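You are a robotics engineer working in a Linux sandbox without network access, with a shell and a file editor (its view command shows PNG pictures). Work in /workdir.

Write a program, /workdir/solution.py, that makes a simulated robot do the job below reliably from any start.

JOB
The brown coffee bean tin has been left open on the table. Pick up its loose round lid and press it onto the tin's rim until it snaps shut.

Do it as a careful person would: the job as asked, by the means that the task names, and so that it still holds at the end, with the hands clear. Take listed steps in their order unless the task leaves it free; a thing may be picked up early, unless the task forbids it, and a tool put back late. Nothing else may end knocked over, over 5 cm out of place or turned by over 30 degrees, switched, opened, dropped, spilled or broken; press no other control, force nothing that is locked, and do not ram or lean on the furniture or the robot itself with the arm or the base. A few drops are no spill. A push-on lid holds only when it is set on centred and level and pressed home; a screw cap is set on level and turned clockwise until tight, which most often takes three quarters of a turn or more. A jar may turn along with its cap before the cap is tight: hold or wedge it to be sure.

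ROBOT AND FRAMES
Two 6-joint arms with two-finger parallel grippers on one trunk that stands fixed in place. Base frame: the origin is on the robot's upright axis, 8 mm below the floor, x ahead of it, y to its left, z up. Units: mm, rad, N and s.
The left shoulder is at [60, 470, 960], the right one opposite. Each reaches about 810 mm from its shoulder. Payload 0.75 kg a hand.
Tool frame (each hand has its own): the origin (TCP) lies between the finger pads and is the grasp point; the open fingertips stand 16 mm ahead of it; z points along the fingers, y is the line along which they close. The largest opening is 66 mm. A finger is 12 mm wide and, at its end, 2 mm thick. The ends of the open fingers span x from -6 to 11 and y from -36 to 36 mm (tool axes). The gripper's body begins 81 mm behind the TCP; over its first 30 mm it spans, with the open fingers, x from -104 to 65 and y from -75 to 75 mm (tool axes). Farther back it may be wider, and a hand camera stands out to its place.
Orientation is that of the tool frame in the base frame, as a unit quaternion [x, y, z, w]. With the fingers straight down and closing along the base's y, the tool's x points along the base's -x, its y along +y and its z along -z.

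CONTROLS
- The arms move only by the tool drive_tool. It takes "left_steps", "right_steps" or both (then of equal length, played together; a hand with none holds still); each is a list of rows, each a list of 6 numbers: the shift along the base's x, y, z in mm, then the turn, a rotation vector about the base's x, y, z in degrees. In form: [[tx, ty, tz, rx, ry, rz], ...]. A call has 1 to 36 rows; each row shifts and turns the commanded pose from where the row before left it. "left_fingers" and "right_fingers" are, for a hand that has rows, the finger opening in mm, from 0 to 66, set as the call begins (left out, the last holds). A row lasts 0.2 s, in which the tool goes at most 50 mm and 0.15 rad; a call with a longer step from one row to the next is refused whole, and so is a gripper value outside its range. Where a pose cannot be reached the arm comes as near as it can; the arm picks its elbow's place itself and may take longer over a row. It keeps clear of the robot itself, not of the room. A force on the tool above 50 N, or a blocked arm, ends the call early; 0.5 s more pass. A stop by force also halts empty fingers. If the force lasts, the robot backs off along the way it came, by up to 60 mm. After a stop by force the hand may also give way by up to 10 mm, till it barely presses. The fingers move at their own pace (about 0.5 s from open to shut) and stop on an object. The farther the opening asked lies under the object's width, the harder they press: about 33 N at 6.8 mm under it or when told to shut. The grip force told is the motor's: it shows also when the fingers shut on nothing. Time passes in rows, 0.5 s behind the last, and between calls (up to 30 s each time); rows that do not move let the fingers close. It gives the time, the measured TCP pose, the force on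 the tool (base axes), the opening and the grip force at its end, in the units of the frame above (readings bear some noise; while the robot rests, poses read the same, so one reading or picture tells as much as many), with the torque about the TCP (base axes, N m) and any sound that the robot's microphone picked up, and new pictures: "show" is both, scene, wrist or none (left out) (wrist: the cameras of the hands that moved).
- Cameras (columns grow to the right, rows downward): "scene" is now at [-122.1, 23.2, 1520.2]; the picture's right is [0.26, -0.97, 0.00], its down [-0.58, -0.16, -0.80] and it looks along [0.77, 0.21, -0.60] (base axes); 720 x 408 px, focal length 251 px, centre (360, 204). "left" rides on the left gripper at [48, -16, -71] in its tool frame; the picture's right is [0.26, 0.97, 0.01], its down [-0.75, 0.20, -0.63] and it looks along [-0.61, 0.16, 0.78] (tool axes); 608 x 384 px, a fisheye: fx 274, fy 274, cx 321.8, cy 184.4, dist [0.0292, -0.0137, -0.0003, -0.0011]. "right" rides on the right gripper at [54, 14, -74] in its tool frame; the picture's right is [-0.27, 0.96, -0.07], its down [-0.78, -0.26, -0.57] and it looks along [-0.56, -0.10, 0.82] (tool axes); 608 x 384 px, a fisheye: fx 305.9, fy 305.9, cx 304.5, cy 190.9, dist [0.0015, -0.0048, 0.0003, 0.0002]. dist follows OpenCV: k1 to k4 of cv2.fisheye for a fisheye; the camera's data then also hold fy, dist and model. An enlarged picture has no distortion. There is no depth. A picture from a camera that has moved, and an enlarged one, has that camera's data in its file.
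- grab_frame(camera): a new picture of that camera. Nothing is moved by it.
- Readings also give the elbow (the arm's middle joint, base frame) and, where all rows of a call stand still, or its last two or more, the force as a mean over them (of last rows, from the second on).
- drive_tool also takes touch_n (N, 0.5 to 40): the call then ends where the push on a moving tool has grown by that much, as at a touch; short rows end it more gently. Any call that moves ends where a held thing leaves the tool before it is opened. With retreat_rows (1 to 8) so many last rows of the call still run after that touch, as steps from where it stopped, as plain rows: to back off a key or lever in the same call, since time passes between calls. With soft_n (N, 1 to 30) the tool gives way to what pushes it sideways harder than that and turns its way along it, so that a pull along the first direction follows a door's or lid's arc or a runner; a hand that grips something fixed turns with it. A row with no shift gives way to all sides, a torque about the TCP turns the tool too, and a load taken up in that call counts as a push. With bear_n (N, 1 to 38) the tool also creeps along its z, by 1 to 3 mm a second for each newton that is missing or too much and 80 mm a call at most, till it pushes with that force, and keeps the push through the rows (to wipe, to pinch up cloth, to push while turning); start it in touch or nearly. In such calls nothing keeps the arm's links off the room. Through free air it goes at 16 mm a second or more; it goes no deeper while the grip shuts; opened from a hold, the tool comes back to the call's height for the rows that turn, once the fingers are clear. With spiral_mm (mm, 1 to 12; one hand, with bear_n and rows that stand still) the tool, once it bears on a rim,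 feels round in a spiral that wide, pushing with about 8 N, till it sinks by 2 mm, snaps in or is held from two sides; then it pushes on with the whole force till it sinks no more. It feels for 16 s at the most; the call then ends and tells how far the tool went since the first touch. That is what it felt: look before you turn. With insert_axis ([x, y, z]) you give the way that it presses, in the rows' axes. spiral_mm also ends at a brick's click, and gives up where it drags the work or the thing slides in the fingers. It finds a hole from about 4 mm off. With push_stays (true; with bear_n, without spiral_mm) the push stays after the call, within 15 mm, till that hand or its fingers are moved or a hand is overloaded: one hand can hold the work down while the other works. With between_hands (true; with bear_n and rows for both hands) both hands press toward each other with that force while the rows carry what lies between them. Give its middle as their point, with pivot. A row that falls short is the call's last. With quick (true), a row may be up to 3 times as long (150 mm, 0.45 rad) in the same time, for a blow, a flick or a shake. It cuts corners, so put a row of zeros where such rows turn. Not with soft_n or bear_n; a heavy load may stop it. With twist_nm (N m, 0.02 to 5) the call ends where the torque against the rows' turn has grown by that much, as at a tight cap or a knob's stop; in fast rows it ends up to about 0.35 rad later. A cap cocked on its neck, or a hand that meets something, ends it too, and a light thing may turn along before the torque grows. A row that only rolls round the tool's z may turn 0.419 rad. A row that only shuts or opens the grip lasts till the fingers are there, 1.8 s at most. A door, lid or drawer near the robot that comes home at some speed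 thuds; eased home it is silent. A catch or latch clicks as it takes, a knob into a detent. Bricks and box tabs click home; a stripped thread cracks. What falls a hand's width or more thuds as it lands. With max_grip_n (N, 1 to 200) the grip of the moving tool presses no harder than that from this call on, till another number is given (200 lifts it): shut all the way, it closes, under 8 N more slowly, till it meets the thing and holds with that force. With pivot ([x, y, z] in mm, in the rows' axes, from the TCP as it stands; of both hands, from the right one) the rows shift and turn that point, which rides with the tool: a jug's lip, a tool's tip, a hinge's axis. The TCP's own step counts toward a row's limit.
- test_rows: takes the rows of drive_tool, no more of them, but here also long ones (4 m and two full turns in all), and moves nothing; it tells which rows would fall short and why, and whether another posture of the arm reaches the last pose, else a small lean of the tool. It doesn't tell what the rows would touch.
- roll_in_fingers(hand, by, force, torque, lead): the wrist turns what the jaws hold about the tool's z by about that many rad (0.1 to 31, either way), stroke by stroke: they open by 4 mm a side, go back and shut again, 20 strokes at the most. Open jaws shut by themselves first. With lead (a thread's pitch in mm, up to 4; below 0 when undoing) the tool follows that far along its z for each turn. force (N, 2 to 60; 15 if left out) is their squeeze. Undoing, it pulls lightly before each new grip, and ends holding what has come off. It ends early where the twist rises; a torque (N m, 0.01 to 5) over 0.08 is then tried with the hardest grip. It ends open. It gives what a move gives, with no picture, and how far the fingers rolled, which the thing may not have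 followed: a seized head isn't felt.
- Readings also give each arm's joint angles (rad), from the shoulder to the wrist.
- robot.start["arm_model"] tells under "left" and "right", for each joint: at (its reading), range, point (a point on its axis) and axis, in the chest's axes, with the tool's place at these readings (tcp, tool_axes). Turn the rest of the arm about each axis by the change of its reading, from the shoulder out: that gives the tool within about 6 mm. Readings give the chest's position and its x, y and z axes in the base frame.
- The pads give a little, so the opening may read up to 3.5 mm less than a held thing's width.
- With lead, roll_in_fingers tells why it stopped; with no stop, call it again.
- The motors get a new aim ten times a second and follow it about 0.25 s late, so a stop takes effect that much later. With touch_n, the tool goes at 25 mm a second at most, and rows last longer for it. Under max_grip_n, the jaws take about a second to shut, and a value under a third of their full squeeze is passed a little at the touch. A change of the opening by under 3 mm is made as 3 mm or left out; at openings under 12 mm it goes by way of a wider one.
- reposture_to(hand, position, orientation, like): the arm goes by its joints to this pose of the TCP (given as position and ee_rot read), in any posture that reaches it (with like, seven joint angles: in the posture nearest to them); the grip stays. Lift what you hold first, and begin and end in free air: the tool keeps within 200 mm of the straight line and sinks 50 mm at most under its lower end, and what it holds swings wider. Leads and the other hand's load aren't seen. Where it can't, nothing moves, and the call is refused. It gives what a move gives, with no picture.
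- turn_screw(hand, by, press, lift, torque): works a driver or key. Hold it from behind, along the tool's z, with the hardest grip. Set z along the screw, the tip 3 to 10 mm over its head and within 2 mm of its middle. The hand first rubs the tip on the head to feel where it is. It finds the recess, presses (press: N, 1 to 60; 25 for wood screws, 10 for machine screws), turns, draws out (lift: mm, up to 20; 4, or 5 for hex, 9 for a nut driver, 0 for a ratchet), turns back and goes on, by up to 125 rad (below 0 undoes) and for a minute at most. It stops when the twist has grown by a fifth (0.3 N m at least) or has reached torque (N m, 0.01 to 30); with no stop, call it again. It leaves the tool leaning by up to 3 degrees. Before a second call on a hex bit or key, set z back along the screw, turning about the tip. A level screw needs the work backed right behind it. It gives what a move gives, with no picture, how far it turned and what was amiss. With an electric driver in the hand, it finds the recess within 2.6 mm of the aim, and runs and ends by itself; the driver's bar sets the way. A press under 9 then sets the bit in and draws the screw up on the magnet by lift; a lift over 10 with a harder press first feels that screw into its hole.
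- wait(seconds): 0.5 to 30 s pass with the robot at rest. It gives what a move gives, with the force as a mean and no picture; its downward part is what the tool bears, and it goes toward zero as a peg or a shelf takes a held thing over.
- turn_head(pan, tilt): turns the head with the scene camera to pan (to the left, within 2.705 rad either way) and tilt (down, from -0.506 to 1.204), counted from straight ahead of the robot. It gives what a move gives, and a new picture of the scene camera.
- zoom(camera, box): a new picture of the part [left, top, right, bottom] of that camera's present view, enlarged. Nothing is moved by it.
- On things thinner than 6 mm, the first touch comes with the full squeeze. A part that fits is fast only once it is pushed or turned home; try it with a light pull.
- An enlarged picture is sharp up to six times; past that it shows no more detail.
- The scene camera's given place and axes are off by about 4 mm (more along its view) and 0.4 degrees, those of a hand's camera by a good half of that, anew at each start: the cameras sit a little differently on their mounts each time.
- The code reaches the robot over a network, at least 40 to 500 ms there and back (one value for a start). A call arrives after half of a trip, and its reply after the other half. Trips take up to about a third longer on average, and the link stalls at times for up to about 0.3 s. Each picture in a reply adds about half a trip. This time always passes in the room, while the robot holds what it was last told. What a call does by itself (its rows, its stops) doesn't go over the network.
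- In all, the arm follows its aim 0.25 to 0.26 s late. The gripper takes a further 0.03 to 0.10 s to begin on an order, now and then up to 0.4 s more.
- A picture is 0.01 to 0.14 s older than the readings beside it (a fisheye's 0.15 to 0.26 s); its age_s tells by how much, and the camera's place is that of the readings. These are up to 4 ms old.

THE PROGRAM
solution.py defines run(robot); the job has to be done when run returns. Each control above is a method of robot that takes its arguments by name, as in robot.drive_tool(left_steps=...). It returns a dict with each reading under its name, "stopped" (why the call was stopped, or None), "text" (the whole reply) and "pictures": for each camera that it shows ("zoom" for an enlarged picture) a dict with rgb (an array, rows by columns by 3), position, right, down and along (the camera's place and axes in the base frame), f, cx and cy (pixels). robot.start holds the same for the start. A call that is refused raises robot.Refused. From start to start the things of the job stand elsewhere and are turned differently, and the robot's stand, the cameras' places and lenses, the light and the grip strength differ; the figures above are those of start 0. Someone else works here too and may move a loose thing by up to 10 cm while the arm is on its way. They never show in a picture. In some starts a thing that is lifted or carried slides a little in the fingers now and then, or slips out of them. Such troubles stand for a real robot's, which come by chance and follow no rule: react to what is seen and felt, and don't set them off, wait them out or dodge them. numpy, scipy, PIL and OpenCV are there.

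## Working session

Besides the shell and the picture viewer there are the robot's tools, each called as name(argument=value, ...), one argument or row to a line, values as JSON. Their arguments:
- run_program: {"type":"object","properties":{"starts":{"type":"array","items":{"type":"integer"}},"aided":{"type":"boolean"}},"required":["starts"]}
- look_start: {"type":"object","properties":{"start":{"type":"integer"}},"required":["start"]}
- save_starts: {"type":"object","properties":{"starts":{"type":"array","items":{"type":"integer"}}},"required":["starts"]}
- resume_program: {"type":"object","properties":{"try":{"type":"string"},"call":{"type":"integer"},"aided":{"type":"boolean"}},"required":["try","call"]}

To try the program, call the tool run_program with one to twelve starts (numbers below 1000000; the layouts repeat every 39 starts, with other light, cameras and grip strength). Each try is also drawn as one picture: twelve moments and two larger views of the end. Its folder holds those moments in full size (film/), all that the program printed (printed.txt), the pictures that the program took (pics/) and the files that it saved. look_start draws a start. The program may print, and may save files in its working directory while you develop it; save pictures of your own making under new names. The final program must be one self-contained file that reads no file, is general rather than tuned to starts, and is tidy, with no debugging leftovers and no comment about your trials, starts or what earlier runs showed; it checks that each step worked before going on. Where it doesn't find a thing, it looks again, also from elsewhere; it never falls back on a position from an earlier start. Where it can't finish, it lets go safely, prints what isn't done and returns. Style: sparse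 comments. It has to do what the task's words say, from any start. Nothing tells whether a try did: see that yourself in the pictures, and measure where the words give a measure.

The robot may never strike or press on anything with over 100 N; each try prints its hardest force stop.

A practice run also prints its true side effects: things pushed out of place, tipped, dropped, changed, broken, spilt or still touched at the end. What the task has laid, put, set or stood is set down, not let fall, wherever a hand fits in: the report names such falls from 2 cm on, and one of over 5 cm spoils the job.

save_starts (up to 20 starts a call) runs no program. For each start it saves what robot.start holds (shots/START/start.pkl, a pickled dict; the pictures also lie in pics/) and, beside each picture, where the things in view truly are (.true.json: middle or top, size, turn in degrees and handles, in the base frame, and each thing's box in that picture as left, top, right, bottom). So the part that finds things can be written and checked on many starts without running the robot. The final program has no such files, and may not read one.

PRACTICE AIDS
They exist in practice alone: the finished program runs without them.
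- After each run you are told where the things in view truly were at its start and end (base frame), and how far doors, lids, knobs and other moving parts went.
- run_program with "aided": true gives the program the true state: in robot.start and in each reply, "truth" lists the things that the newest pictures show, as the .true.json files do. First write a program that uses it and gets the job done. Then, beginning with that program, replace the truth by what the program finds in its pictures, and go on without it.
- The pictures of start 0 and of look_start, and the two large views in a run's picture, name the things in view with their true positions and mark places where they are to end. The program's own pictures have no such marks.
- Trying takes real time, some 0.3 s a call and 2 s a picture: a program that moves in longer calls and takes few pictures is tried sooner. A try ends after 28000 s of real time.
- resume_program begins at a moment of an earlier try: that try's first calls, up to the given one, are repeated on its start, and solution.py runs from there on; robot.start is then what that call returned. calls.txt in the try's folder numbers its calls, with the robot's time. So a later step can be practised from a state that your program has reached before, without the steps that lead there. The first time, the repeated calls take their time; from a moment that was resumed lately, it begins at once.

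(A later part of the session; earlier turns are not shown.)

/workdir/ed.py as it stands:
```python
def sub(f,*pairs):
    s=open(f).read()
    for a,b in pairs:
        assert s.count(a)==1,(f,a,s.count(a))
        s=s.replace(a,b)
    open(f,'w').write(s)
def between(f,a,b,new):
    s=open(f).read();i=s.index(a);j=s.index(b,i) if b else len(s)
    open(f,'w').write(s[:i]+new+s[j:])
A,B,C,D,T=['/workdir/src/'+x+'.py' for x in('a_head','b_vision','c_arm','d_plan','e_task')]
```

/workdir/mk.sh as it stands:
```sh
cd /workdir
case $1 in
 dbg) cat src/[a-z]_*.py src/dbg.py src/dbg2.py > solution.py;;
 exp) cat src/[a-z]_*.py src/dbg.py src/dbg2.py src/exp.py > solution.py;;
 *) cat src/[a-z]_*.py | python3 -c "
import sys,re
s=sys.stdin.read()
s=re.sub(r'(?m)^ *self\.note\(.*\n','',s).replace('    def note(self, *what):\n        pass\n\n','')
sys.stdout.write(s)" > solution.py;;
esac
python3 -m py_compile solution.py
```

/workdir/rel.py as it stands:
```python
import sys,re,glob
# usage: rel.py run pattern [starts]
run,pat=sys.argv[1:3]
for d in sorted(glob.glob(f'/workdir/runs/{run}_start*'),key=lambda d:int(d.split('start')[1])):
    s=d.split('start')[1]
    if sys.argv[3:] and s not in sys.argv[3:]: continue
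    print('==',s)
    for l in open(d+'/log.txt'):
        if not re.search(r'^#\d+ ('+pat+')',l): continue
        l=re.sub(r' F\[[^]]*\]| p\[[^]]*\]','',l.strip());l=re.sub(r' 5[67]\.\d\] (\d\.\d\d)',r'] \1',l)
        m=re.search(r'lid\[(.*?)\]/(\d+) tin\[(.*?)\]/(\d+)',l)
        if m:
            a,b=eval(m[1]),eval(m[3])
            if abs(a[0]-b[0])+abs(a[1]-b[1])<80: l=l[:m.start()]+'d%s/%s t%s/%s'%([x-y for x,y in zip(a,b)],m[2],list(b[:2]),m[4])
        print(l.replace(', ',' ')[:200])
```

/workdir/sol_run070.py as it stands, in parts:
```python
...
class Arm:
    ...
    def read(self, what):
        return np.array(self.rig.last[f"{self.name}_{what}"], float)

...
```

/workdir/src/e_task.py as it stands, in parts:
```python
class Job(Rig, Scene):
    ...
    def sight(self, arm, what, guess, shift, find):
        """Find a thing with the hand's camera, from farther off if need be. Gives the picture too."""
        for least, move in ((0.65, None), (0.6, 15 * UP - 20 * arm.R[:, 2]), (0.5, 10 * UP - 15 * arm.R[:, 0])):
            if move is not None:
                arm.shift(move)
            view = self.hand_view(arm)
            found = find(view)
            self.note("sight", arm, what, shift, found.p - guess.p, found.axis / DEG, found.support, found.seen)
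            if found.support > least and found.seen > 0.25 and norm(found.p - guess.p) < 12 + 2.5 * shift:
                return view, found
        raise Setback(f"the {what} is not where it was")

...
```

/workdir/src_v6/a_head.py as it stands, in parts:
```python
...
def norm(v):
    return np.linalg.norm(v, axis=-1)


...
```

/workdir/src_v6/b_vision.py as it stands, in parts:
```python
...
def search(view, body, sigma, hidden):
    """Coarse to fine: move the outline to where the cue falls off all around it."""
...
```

resume_program(
  try="072_start81021",
  call=35,
  aided=true,
)

```text
start 81021: the program ran to its end; ended at 68 s after 7 calls; force stops 0; side effects: none; picture: runs/078_start81021/film.png
truly, at the start (base frame, mm): kenya bean tin middle [630.0, -111.0, 773.0], turned -37.0 degrees; lid middle [484.0, 75.0, 721.0], turned -39.0 degrees; lid middle [633.0, 218.0, 829.0], turned -119.0 degrees; brazil bean tin middle [633.0, 218.0, 773.0], turned -119.0 degrees; table wiping cloth middle [627.0, -410.0, 716.0], its own corners [[494.0, -322.0, 716.0], [536.0, -536.0, 716.0], [752.0, -495.0, 716.0], [710.0, -281.0, 716.0]], 100% lying open
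truly, at the end (base frame, mm): 
64.2 [424.9, 63.1, 780.6] 11.2 20.4 (array([-14.9,   1.5,  52.5]), 17) None
65.4 [428.0, 68.0, 805.8] 11.2 21.9 (array([-14.8,   1.2,  52.2]), 16) None
66.5 [428.1, 69.0, 825.9] 0.0 0.1 (array([-17.9, -39. ,  54.9]), 108) None
67.5 [428.3, 68.9, 827.2] 0.0 16.2 None stopped in row 1 (right hand): the held thing left the tool; the commanded pose is now the measured one
```

```bash
cd /workdir && cp sol_run070.py solution.py; grep -h ' lifted ' runs/0{29,31,35,39,49,65,69,70}_*/log.txt | grep -o ' w[0-9.]*' | sort | uniq -c
```

```text
      1  w0.0
      1  w10.2
      2  w10.5
      3  w10.7
     10  w10.8
     13  w10.9
     13  w11.0
     11  w11.1
     11  w11.2
      9  w11.3
      1  w11.4
      2  w11.5
      1  w11.6
      1  w9.9
```

```bash
cd /workdir && sh mk.sh dbg
```

```text
(no output)
```

run_program(
  starts=[81015],
  aided=true,
)

```text
start 81015: the program ran to its end; ended at 410 s after 164 calls; force stops 0; side effects: none; picture: runs/079_start81015/film.png
truly, at the start (base frame, mm): kenya bean tin middle [474.0, 45.0, 770.0], turned -125.0 degrees; lid middle [596.0, 135.0, 718.0], turned -133.0 degrees; table wiping cloth middle [307.0, -272.0, 713.0], its own corners [[292.0, -114.0, 713.0], [152.0, -281.0, 713.0], [320.0, -423.0, 713.0], [460.0, -256.0, 713.0]], 100% lying open
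truly, at the end (base frame, mm): kenya bean tin middle [474.0, 45.0, 770.0], turned -125.0 degrees; table wiping cloth middle [307.0, -272.0, 713.0], its own corners [[292.0, -114.0, 713.0], [152.0, -281.0, 713.0], [320.0, -423.0, 713.0], [460.0, -256.0, 713.0]], 100% lying open; lid middle [635.0, -464.0, 796.0], turned -121.0 degrees
Not done: the tin is not shut; the lid is not where it was.
```

```bash
cd /workdir && cp sol_run070.py solution.py; grep -E 'lens|sight|SETB|near|confirm' runs/079*/log.txt | cut -c1-200 | head -50
```

```text
#7 lens r p[309.9 -469.9 1087.5] err[-0.1 0.2 -2.6] F[-4  2 -9] w66.0 | 0.77 [51.0 12.9 -75.1] || lid[596, 135, 718]/0 tin[474, 45, 770]/0
#9 lens r p[153.8 -106.7 912.4] err[-1.7 -2.4 -2.6] F[-1 -6  2] w66.0 | 0.77 [51.0 12.9 -75.1] || lid[596, 135, 718]/0 tin[474, 45, 770]/0
#9 lens r p[153.8 -106.7 912.4] err[-1.7 -2.4 -2.6] F[-1 -6  2] w66.0 | 0.77 [51.0 12.9 -75.1] || lid[596, 135, 718]/0 tin[474, 45, 770]/0
#11 lens r p[248.8 -16.0 915.0] err[0.2 -0.6 0.0] F[ -8 -18  -3] w66.0 | 0.89 [51.0 12.9 -75.4] || lid[596, 135, 718]/0 tin[474, 45, 770]/0
#11 lens r p[248.8 -16.0 915.0] err[0.2 -0.6 0.0] F[ -8 -18  -3] w66.0 | 0.89 [51.0 12.9 -75.4] || lid[596, 135, 718]/0 tin[474, 45, 770]/0
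#13 lens r p[61.5 -191.8 914.9] err[-1.0 1.3 -0.1] F[ 1 14  0] w66.0 | 0.89 [51.0 12.9 -75.4] || lid[596, 135, 718]/0 tin[474, 45, 770]/0
#14 lens l p[310.0 470.1 1086.5] err[-0.0 0.2 -3.6] F[ 1 -1 -4] w66.0 | 0.69 [51.1 -16.8 -72.6] || lid[596, 135, 718]/0 tin[474, 45, 770]/0
#16 lens l p[390.3 121.5 915.1] err[0.0 1.6 0.1] F[-12  12   0] w66.0 | 0.98 [52.8 -18.7 -72.7] || lid[596, 135, 718]/0 tin[474, 45, 770]/0
#20 sight l p[583.9 129.9 817.4] err[-0.3 0.9 -0.2] F[-18  12   4] w0.0 | lid 14 [11.9 4.0 -0.0] [1.9 1.1 57.3] 0.93 0.72 || lid[596, 135, 718]/0 tin[474, 45, 770]/0
#22 sight l p[588.6 129.5 772.4] err[0.4 1.0 0.1] F[-18  11   6] w0.0 | lid 4 [3.7 1.4 1.9] [2.1 1.9 57.2] 0.98 0.66 || lid[596, 135, 718]/0 tin[474, 45, 770]/0
#30 sight l p[552.5 170.9 772.4] err[-0.2 -0.0 -1.8] F[ 14  -7 -10] w0.0 | lid 6 [0.0 -0.2 0.1] [2.1 1.9 57.2] 0.00 0.66 || lid[593, 138, 718]/0 tin[474, 45, 770]/0
#32 sight l p[545.4 175.1 808.1] err[-0.1 -0.4 0.8] F[ 16 -10  -8] w0.0 | lid 6 [0.5 -1.3 0.1] [2.1 2.0 57.2] 0.00 0.76 || lid[593, 138, 718]/0 tin[474, 45, 770]/0
#34 sight l p[553.8 188.0 816.5] err[0.3 -0.3 -0.7] F[  0  -1 -10] w0.0 | lid 6 [38.1 -38.4 -1.7] [0.8 3.8 57.2] 0.98 0.62 || lid[593, 138, 718]/0 tin[474, 45, 770]/0
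#34 SETBACK the lid is not where it was || lid[593, 138, 718]/0 tin[474, 45, 770]/0
#40 sight l p[572.6 143.4 815.7] err[-0.7 -0.4 -0.6] F[-14   9   5] w0.0 | lid 14 [16.8 3.4 0.2] [-0.8 2.1 57.3] 1.00 0.53 || lid[593, 138, 718]/0 tin[474, 45, 770]/0
#42 sight l p[576.6 143.9 771.8] err[1.5 -0.2 1.6] F[-9  4  7] w0.0 | lid 4 [3.6 0.2 2.8] [-0.6 2.1 57.3] 1.00 0.54 || lid[593, 138, 718]/0 tin[474, 45, 770]/0
#47 sight l p[558.2 199.3 773.5] err[-0.3 -1.4 0.5] F[16 -7 -9] w0.0 | lid 6 [7.9 -15.8 3.0] [-0.1 2.9 57.2] 1.00 0.65 || lid[578, 182, 718]/0 tin[474, 45, 770]/0
#54 sight l p[561.2 183.5 817.9] err[0.9 0.1 -0.5] F[-16  10   3] w0.0 | lid 14 [12.0 2.0 1.2] [3.2 3.0 57.1] 0.95 0.81 || lid[578, 182, 718]/0 tin[474, 45, 770]/0
#56 sight l p[564.7 181.1 773.4] err[-0.7 -2.4 0.1] F[-17   8   5] w0.0 | lid 4 [1.7 0.6 0.7] [1.9 1.0 57.3] 0.91 0.70 || lid[578, 182, 718]/0 tin[474, 45, 770]/0
#61 sight l p[526.2 155.1 775.1] err[2.6 -2.3 1.1] F[ 19 -12  -5] w0.0 | lid 6 [3.8 -1.5 0.3] [2.2 1.2 57.2] 0.93 0.72 || lid[539, 153, 718]/0 tin[474, 45, 770]/0
#68 confirm [0.4 -0.4 -0.0] 0.95 1.00 || lid[539, 153, 718]/0 tin[474, 45, 770]/0
#69 sight l p[467.7 211.9 768.0] err[-0.1 -2.8 1.6] F[ 6 -2  5] w32.0 | lid 14 [40.4 30.0 -1.3] [1.4 1.1 57.3] 0.98 0.76 || lid[539, 153, 718]/0 tin[474, 45, 770]/0
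#71 sight l p[455.7 227.1 786.8] err[1.7 -1.8 2.7] F[  5  -3 -14] w32.0 | lid 14 [41.7 30.3 -1.9] [1.1 0.9 57.3] 0.96 0.71 || lid[539, 153, 718]/0 tin[474, 45, 770]/0
#73 sight l p[465.4 240.8 792.7] err[0.6 1.4 -1.5] F[  3  -2 -14] w32.0 | lid 14 [41.7 30.2 -0.8] [1.4 0.8 57.3] 1.00 0.70 || lid[539, 153, 718]/0 tin[474, 45, 770]/0
#73 SETBACK the lid is not where it was || lid[539, 153, 718]/0 tin[474, 45, 770]/0
#79 confirm [0.5 -0.4 -0.0] 0.95 1.00 || lid[539, 153, 718]/0 tin[474, 45, 770]/0
#80 sight l p[467.2 213.1 767.1] err[-0.5 -1.5 0.7] F[ 6 -2  4] w32.0 | lid 14 [41.1 29.6 -0.5] [1.2 0.9 57.3] 0.97 0.78 || lid[539, 153, 718]/0 tin[474, 45, 770]/0
#82 sight l p[455.6 229.6 785.3] err[1.5 0.6 1.0] F[  6  -4 -15] w32.0 | lid 14 [42.0 30.1 -2.2] [1.2 0.7 57.3] 0.98 0.74 || lid[539, 153, 718]/0 tin[474, 45, 770]/0
#84 sight l p[464.8 240.5 792.5] err[-0.2 1.2 -1.8] F[ -3  -1 -12] w32.0 | lid 14 [42.1 29.7 -1.0] [1.3 0.8 57.3] 0.98 0.70 || lid[539, 153, 718]/0 tin[474, 45, 770]/0
#84 SETBACK the lid is not where it was || lid[539, 153, 718]/0 tin[474, 45, 770]/0
#90 confirm [0.5 -0.5 -0.0] 0.95 1.00 || lid[539, 153, 718]/0 tin[474, 45, 770]/0
#91 sight l p[480.1 225.0 765.1] err[-1.8 -0.1 -1.2] F[ 4 -1  4] w32.0 | lid 14 [44.6 26.0 0.4] [1.3 0.7 57.3] 0.95 0.76 || lid[539, 153, 718]/0 tin[474, 45, 770]/0
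#93 sight l p[472.3 243.3 784.7] err[0.7 1.3 0.6] F[  8  -4 -14] w32.0 | lid 14 [45.3 26.3 0.2] [1.2 0.9 57.3] 0.97 0.74 || lid[539, 153, 718]/0 tin[474, 45, 770]/0
#95 sight l p[484.1 251.1 790.4] err[-0.3 1.3 -3.7] F[-6  0 -9] w32.0 | lid 14 [45.3 25.1 1.5] [1.3 1.1 57.3] 0.98 0.72 || lid[539, 153, 718]/0 tin[474, 45, 770]/0
#95 SETBACK the lid is not where it was || lid[539, 153, 718]/0 tin[474, 45, 770]/0
#96 SETBACK the left arm stopped short (out of reach) || lid[539, 153, 718]/0 tin[474, 45, 770]/0
#103 confirm [0.5 -0.5 -0.0] 0.90 1.00 || lid[539, 153, 718]/0 tin[474, 45, 770]/0
#104 sight l p[465.6 214.6 765.9] err[-1.7 -0.1 -1.0] F[ 5 -1  4] w32.0 | lid 14 [41.0 30.2 -1.8] [1.3 1.0 57.3] 0.97 0.78 || lid[539, 153, 718]/0 tin[474, 45, 770]/0
#106 sight l p[453.5 228.9 784.3] err[-0.2 -0.1 -0.5] F[  6  -4 -13] w32.0 | lid 14 [42.8 30.1 -3.0] [1.2 0.6 57.3] 0.97 0.75 || lid[539, 153, 718]/0 tin[474, 45, 770]/0
#108 sight l p[462.7 240.7 792.9] err[-1.9 1.3 -1.8] F[ -5   1 -11] w32.0 | lid 14 [42.3 29.8 -2.3] [1.4 0.8 57.3] 1.00 0.68 || lid[539, 153, 718]/0 tin[474, 45, 770]/0
#108 SETBACK the lid is not where it was || lid[539, 153, 718]/0 tin[474, 45, 770]/0
#114 confirm [0.5 -0.4 -0.0] 0.94 1.00 || lid[539, 153, 718]/0 tin[474, 45, 770]/0
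#115 sight l p[468.5 214.9 767.9] err[0.3 0.9 0.0] F[ 6 -2  6] w32.0 | lid 14 [40.7 29.7 -1.1] [1.4 1.1 57.3] 1.00 0.79 || lid[539, 153, 718]/0 tin[474, 45, 770]/0
#117 sight l p[454.0 227.0 786.7] err[-0.7 -1.1 -0.3] F[  6  -6 -14] w32.0 | lid 14 [42.2 30.5 -2.2] [1.2 0.8 57.3] 1.00 0.78 || lid[539, 153, 718]/0 tin[474, 45, 770]/0
#119 sight l p[463.1 238.8 796.2] err[-2.4 0.3 -0.8] F[ -5   0 -11] w32.0 | lid 14 [42.0 29.1 -1.3] [1.2 0.9 57.3] 0.97 0.75 || lid[539, 153, 718]/0 tin[474, 45, 770]/0
#119 SETBACK the lid is not where it was || lid[539, 153, 718]/0 tin[474, 45, 770]/0
#125 confirm [0.4 -0.4 -0.0] 0.95 1.00 || lid[539, 153, 718]/0 tin[474, 45, 770]/0
#126 sight l p[474.7 220.5 768.4] err[-0.3 0.9 0.6] F[ 6 -2  4] w32.0 | lid 14 [43.6 29.0 -0.4] [1.1 0.7 57.3] 0.97 0.79 || lid[539, 153, 718]/0 tin[474, 45, 770]/0
#128 sight l p[463.3 234.7 786.9] err[0.2 -0.4 -0.1] F[  8  -4 -14] w32.0 | lid 14 [43.6 27.2 -1.3] [1.1 0.8 57.3] 0.98 0.76 || lid[539, 153, 718]/0 tin[474, 45, 770]/0
#130 sight l p[474.6 245.3 796.5] err[-0.3 1.1 -0.6] F[ -5   1 -11] w32.0 | lid 14 [43.6 27.2 0.4] [1.3 1.1 57.3] 0.97 0.74 || lid[539, 153, 718]/0 tin[474, 45, 770]/0
```

```bash
cd /workdir && python3 - <<'E'
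import glob,re,numpy as np
D={}
for f in glob.glob('runs/0[2-7]*/log.txt'):
    if int(f[5:8])<29: continue
    for l in open(f):
        m=re.search(r' w([\d.]+) \| (lid|tin) 14 \[(.*?)\] \[.*?\] ([\d.]+)',l)
        if m and float(m[4])>.65:
            k=(m[2],float(m[1])>20);d=np.linalg.norm(np.array(m[3].split(),float))
            D.setdefault(k,{});D[k][f]=max(D[k].get(f,0),d)
for k,v in D.items(): print(k,len(v),np.median(list(v.values())).round(),np.sort(list(v.values()))[-10:].round())
from ed import *
sub(T,('''        for least, move in ((0.65, None)''','''        # A thing that is still far off after the head has looked again is put down to the arm's own error.
        allowed = 12 + (2.5 + min(self.setbacks, 3)) * shift
        for least, move in ((0.65, None)'''),('norm(found.p - guess.p) < 12 + 2.5 * shift','norm(found.p - guess.p) < allowed'))
E
sh mk.sh dbg
```

```text
('lid', False) 94 10.0 [ 17.  17.  18.  18.  18.  19.  22.  25.  63. 159.]
('lid', True) 90 17.0 [33. 34. 34. 35. 35. 36. 38. 45. 46. 52.]
('tin', False) 84 5.0 [ 9.  9.  9. 11. 13. 18. 22. 89. 89. 94.]
```

run_program(
  starts=[81015,7010],
  aided=true,
)

```text
start 81015: the program ran to its end; ended at 308 s after 123 calls; force stops 0; side effects: none; picture: runs/080_start81015/film.png
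truly, at the start (base frame, mm): kenya bean tin middle [474.0, 45.0, 770.0], turned -125.0 degrees; lid middle [596.0, 135.0, 718.0], turned -133.0 degrees; table wiping cloth middle [307.0, -272.0, 713.0], its own corners [[292.0, -114.0, 713.0], [152.0, -281.0, 713.0], [320.0, -423.0, 713.0], [460.0, -256.0, 713.0]], 100% lying open
truly, at the end (base frame, mm): kenya bean tin middle [476.0, 43.0, 770.0], turned -125.0 degrees; table wiping cloth middle [307.0, -272.0, 713.0], its own corners [[292.0, -114.0, 713.0], [152.0, -281.0, 713.0], [320.0, -423.0, 713.0], [460.0, -256.0, 713.0]], 100% lying open; lid middle [635.0, -464.0, 796.0], turned -121.0 degrees
The lid has snapped shut on the tin.

start 7010: the program ran to its end; ended at 154 s after 76 calls; force stops 0; side effects: none; picture: runs/080_start7010/film.png
truly, at the start (base frame, mm): kenya bean tin middle [455.0, 7.0, 774.0], turned -166.0 degrees; lid middle [515.0, 115.0, 722.0], turned -104.0 degrees; table wiping cloth middle [198.0, -280.0, 717.0], its own corners [[192.0, -121.0, 717.0], [42.0, -279.0, 717.0], [201.0, -432.0, 717.0], [351.0, -274.0, 717.0]], 100% lying open; lid middle [495.0, -452.0, 800.0], turned -128.0 degrees; lid middle [724.0, 166.0, 830.0], turned -160.0 degrees
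truly, at the end (base frame, mm): kenya bean tin middle [461.0, -1.0, 774.0], turned -168.0 degrees; lid middle [495.0, -452.0, 800.0], turned -128.0 degrees; spray bottle trigger middle [631.0, -580.0, 942.0], turned to -0.0 degrees (shut 0.0, open 20.0); onion jar middle [495.0, -452.0, 760.0], turned -128.0 degrees; spray bottle middle [603.0, -604.0, 851.0], turned -140.0 degrees; linen napkin middle [411.0, -661.0, 717.0], its own corners [[416.0, -470.0, 717.0], [227.0, -648.0, 717.0], [404.0, -842.0, 717.0], [594.0, -664.0, 717.0]], 100% lying open; table wiping cloth middle [198.0, -280.0, 717.0], its own corners [[192.0, -121.0, 717.0], [42.0, -279.0, 717.0], [201.0, -432.0, 717.0], [351.0, -274.0, 717.0]], 100% lying open
truly, parts that move: spray bottle trigger turns from 0 (shut) to 20 (open) degrees: -0 at the start, -0 to -0 on the way, -0 at the end
The lid has snapped shut on the tin.
```

```bash
cd /workdir && cp sol_run070.py solution.py; sed -n '/confirm/,$p' runs/080_start81015/log.txt | grep -v 'force [lr]' | cut -c1-220 | head -50; python3 rel.py 080 'SETBACK|pressed' 7010
```

```text
#66 confirm [0.4 -0.3 -0.0] 0.95 1.00 || lid[536, 157, 718]/0 tin[474, 45, 770]/0
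#67 sight l p[464.4 217.9 764.7] err[0.2 -0.8 -2.3] F[ 7 -1  4] w32.0 | lid 14 [41.1 30.5 -2.3] [1.4 0.8 57.3] 1.00 0.78 || lid[536, 157, 718]/0 tin[474, 45, 770]/0
#69 sight l p[450.9 232.7 784.3] err[0.3 -0.4 -0.6] F[  5  -4 -15] w32.0 | lid 14 [43.6 30.7 -3.2] [1.2 0.5 57.3] 0.98 0.74 || lid[536, 157, 718]/0 tin[474, 45, 770]/0
#71 sight l p[461.6 243.7 792.7] err[0.1 0.3 -2.2] F[ -6   0 -10] w32.0 | lid 14 [42.1 30.6 -1.8] [1.4 0.7 57.3] 1.00 0.68 || lid[536, 157, 718]/0 tin[474, 45, 770]/0
#71 SETBACK the lid is not where it was || lid[536, 157, 718]/0 tin[474, 45, 770]/0
#74 on tin [-17.6 -6.0 9.1] [-8.2 -10.0 55.8] 0.58 0.91 0.97 || lid[536, 157, 718]/0 tin[474, 45, 770]/0
#74 survey 0.00 [459.0 43.9 824.9] 0.84 [520.9 156.9 719.9] 14.37 [879.7 208.2 827.9] || lid[536, 157, 718]/0 tin[474, 45, 770]/0
#77 confirm [0.7 -0.2 -0.0] 0.93 1.00 || lid[536, 157, 718]/0 tin[474, 45, 770]/0
#78 sight l p[464.9 217.9 765.3] err[0.3 -0.9 -1.2] F[ 6 -1  4] w32.0 | lid 14 [41.0 30.6 -1.4] [1.2 0.8 57.3] 0.98 0.78 || lid[536, 157, 718]/0 tin[474, 45, 770]/0
#80 sight l p[475.4 208.8 737.5] err[-0.9 -0.9 -2.6] F[-8  4 10] w32.0 | lid 3 [0.1 1.0 -0.5] [0.4 -0.2 57.3] 0.99 0.90 || lid[536, 157, 718]/0 tin[474, 45, 770]/0
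#80 near l p[472.2 208.9 738.3] err[-0.9 -0.9 -2.6] F[-8  4 10] w32.0 | 8.00 -0.00 [1.3 -1.2 -0.5] [0.5 0.4 1.7 -8.3 -2.6 -1.9] || lid[536, 157, 718]/0 tin[474, 45, 770]/0
#82 around l p[486.9 195.9 715.0] err[0.2 0.0 -1.0] F[-7  4 10] w32.0 |  || lid[536, 157, 718]/0 tin[474, 45, 770]/0
#83 raised l p[487.2 196.1 721.7] err[-0.1 1.0 -2.4] F[  5  -3 -17] w32.0 |  || lid[536, 157, 718]/0 tin[474, 45, 770]/0
#85 lifted l p[504.6 177.1 752.9] err[0.0 -0.1 -1.2] F[ -5   4 -11] w10.9 |  || lid[553, 137, 751]/8 tin[474, 45, 770]/0
#87 confirm [-0.1 0.0 -0.0] 0.89 0.68 || lid[454, 52, 904]/7 tin[474, 45, 770]/0
#88 sight l p[412.4 94.1 903.7] err[-0.1 0.6 -1.2] F[ 10  -8 -11] w10.9 | tin 14 [9.6 5.4 -2.4] [-1.0 -1.4 57.3] 0.74 0.80 || lid[454, 52, 904]/7 tin[474, 45, 770]/0
#90 sight l p[418.3 96.9 865.7] err[0.4 0.8 -0.4] F[-6  4 10] w10.9 | tin 4 [-6.7 0.9 1.7] [-1.0 1.6 57.3] 0.70 0.74 || lid[469, 61, 876]/8 tin[474, 45, 770]/0
#92 head l p[414.5 94.2 840.0] err[0.2 0.3 0.3] F[-4  5 11] w10.9 | [-4.4 3.3 -0.2] [-0.6 -0.4 -0.0] 1.00 0.42 || lid[462, 58, 851]/9 tin[474, 45, 770]/0
#92 aim l p[414.5 94.2 840.0] err[0.2 0.3 0.3] F[-4  5 11] w10.9 | [-8.7 9.5 24.2] [-12.5 12.9 23.5] [2.0 -6.0 53.6] [2.5 -6.0 48.4] 11.85 || lid[462, 58, 851]/9 tin[474, 45, 770]/0
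#93 over l p[416.2 93.6 823.7] err[-0.3 0.9 0.1] F[-4  3 12] w10.9 | -9.00 [6.8 -7.3 0.0] || lid[463, 58, 835]/9 tin[474, 45, 770]/0
#94 in l p[421.4 87.7 822.8] err[0.0 0.2 -0.9] F[-6  7  9] w10.9 |  || lid[468, 52, 834]/9 tin[474, 45, 770]/0
#96 open l p[419.0 89.8 823.7] err[-0.3 0.1 0.1] F[  8  -6 -14] w39.9 |  || lid[468, 51, 831]/10 tin[474, 44, 770]/0
#100 on tin [-5.9 7.4 9.0] [-5.0 8.2 56.5] 0.96 1.00 0.08 || lid[468, 51, 831]/10 tin[474, 44, 770]/0
#102 pushed l p[426.1 94.4 820.5] err[-0.7 0.9 0.8] F[ -3   5 -10] w0.0 | 3 [-6.1 9.1 0.0] || lid[474, 44, 826]/0 tin[474, 44, 770]/0
#104 on tin [1.0 -0.0 3.5] [0.2 0.4 57.3] 0.96 1.00 0.14 || lid[474, 44, 826]/0 tin[474, 44, 770]/0
#107 on tin [0.9 0.1 3.9] [0.5 0.7 57.3] 0.94 1.00 0.13 || lid[474, 44, 826]/0 tin[474, 44, 770]/0
#107 survey 0.00 [459.7 43.2 824.9] 0.83 [460.5 43.3 828.8] 54.81 [879.7 208.2 827.9] || lid[474, 44, 826]/0 tin[474, 44, 770]/0
#109 sight l p[458.2 45.1 931.7] err[0.6 -0.8 4.4] F[-15  16  -2] w0.0 | lid 14 [6.2 -0.2 0.9] [2.8 1.5 57.2] 1.00 0.74 || lid[474, 44, 826]/0 tin[474, 44, 770]/0
#111 sight l p[457.5 44.5 877.5] err[-1.4 0.7 -0.3] F[ 2 -2  6] w0.0 | lid 4 [3.9 2.0 0.9] [2.5 1.0 57.2] 1.00 0.57 || lid[474, 44, 826]/0 tin[474, 44, 770]/0
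#116 ['heard: snap']
#117 pressed l p[458.6 43.3 846.1] err[-0.4 -0.1 0.1] F[ 7 -8  6] w0.0 | 12 [-0.4 -0.1 3.3] || lid[475, 44, 825]/0 tin[475, 44, 770]/0
#123 on tin [0.2 0.0 3.2] [0.4 0.8 57.3] 0.94 1.00 0.14 || lid[476, 43, 825]/0 tin[476, 43, 770]/0
#123 survey 0.00 [461.5 42.4 824.9] 0.85 [461.7 42.4 828.1] 56.32 [879.7 208.2 827.9] || lid[476, 43, 825]/0 tin[476, 43, 770]/0
== 7010
#70 pressed l err[0.0 0.3 -0.1] w0.0 | 12 [0.0 0.3 4.5] || d[0 0 56]/0 t[460 0]/0
```

```bash
cd /workdir && sh mk.sh && awk 'length>120' solution.py; grep -n "note" solution.py; wc -l solution.py; diff solution.py sol_run070.py; cp solution.py sol_run081.py; python3 -c "import ast;ast.parse(open('solution.py').read())"
```

```text
1424 solution.py
1085,1086d1084
<         # A thing that is still far off after the head has looked again is put down to the arm's own error.
<         allowed = 12 + (2.5 + min(self.setbacks, 3)) * shift
1092c1090
<             if found.support > least and found.seen > 0.25 and norm(found.p - guess.p) < allowed:
---
>             if found.support > least and found.seen > 0.25 and norm(found.p - guess.p) < 12 + 2.5 * shift:
```

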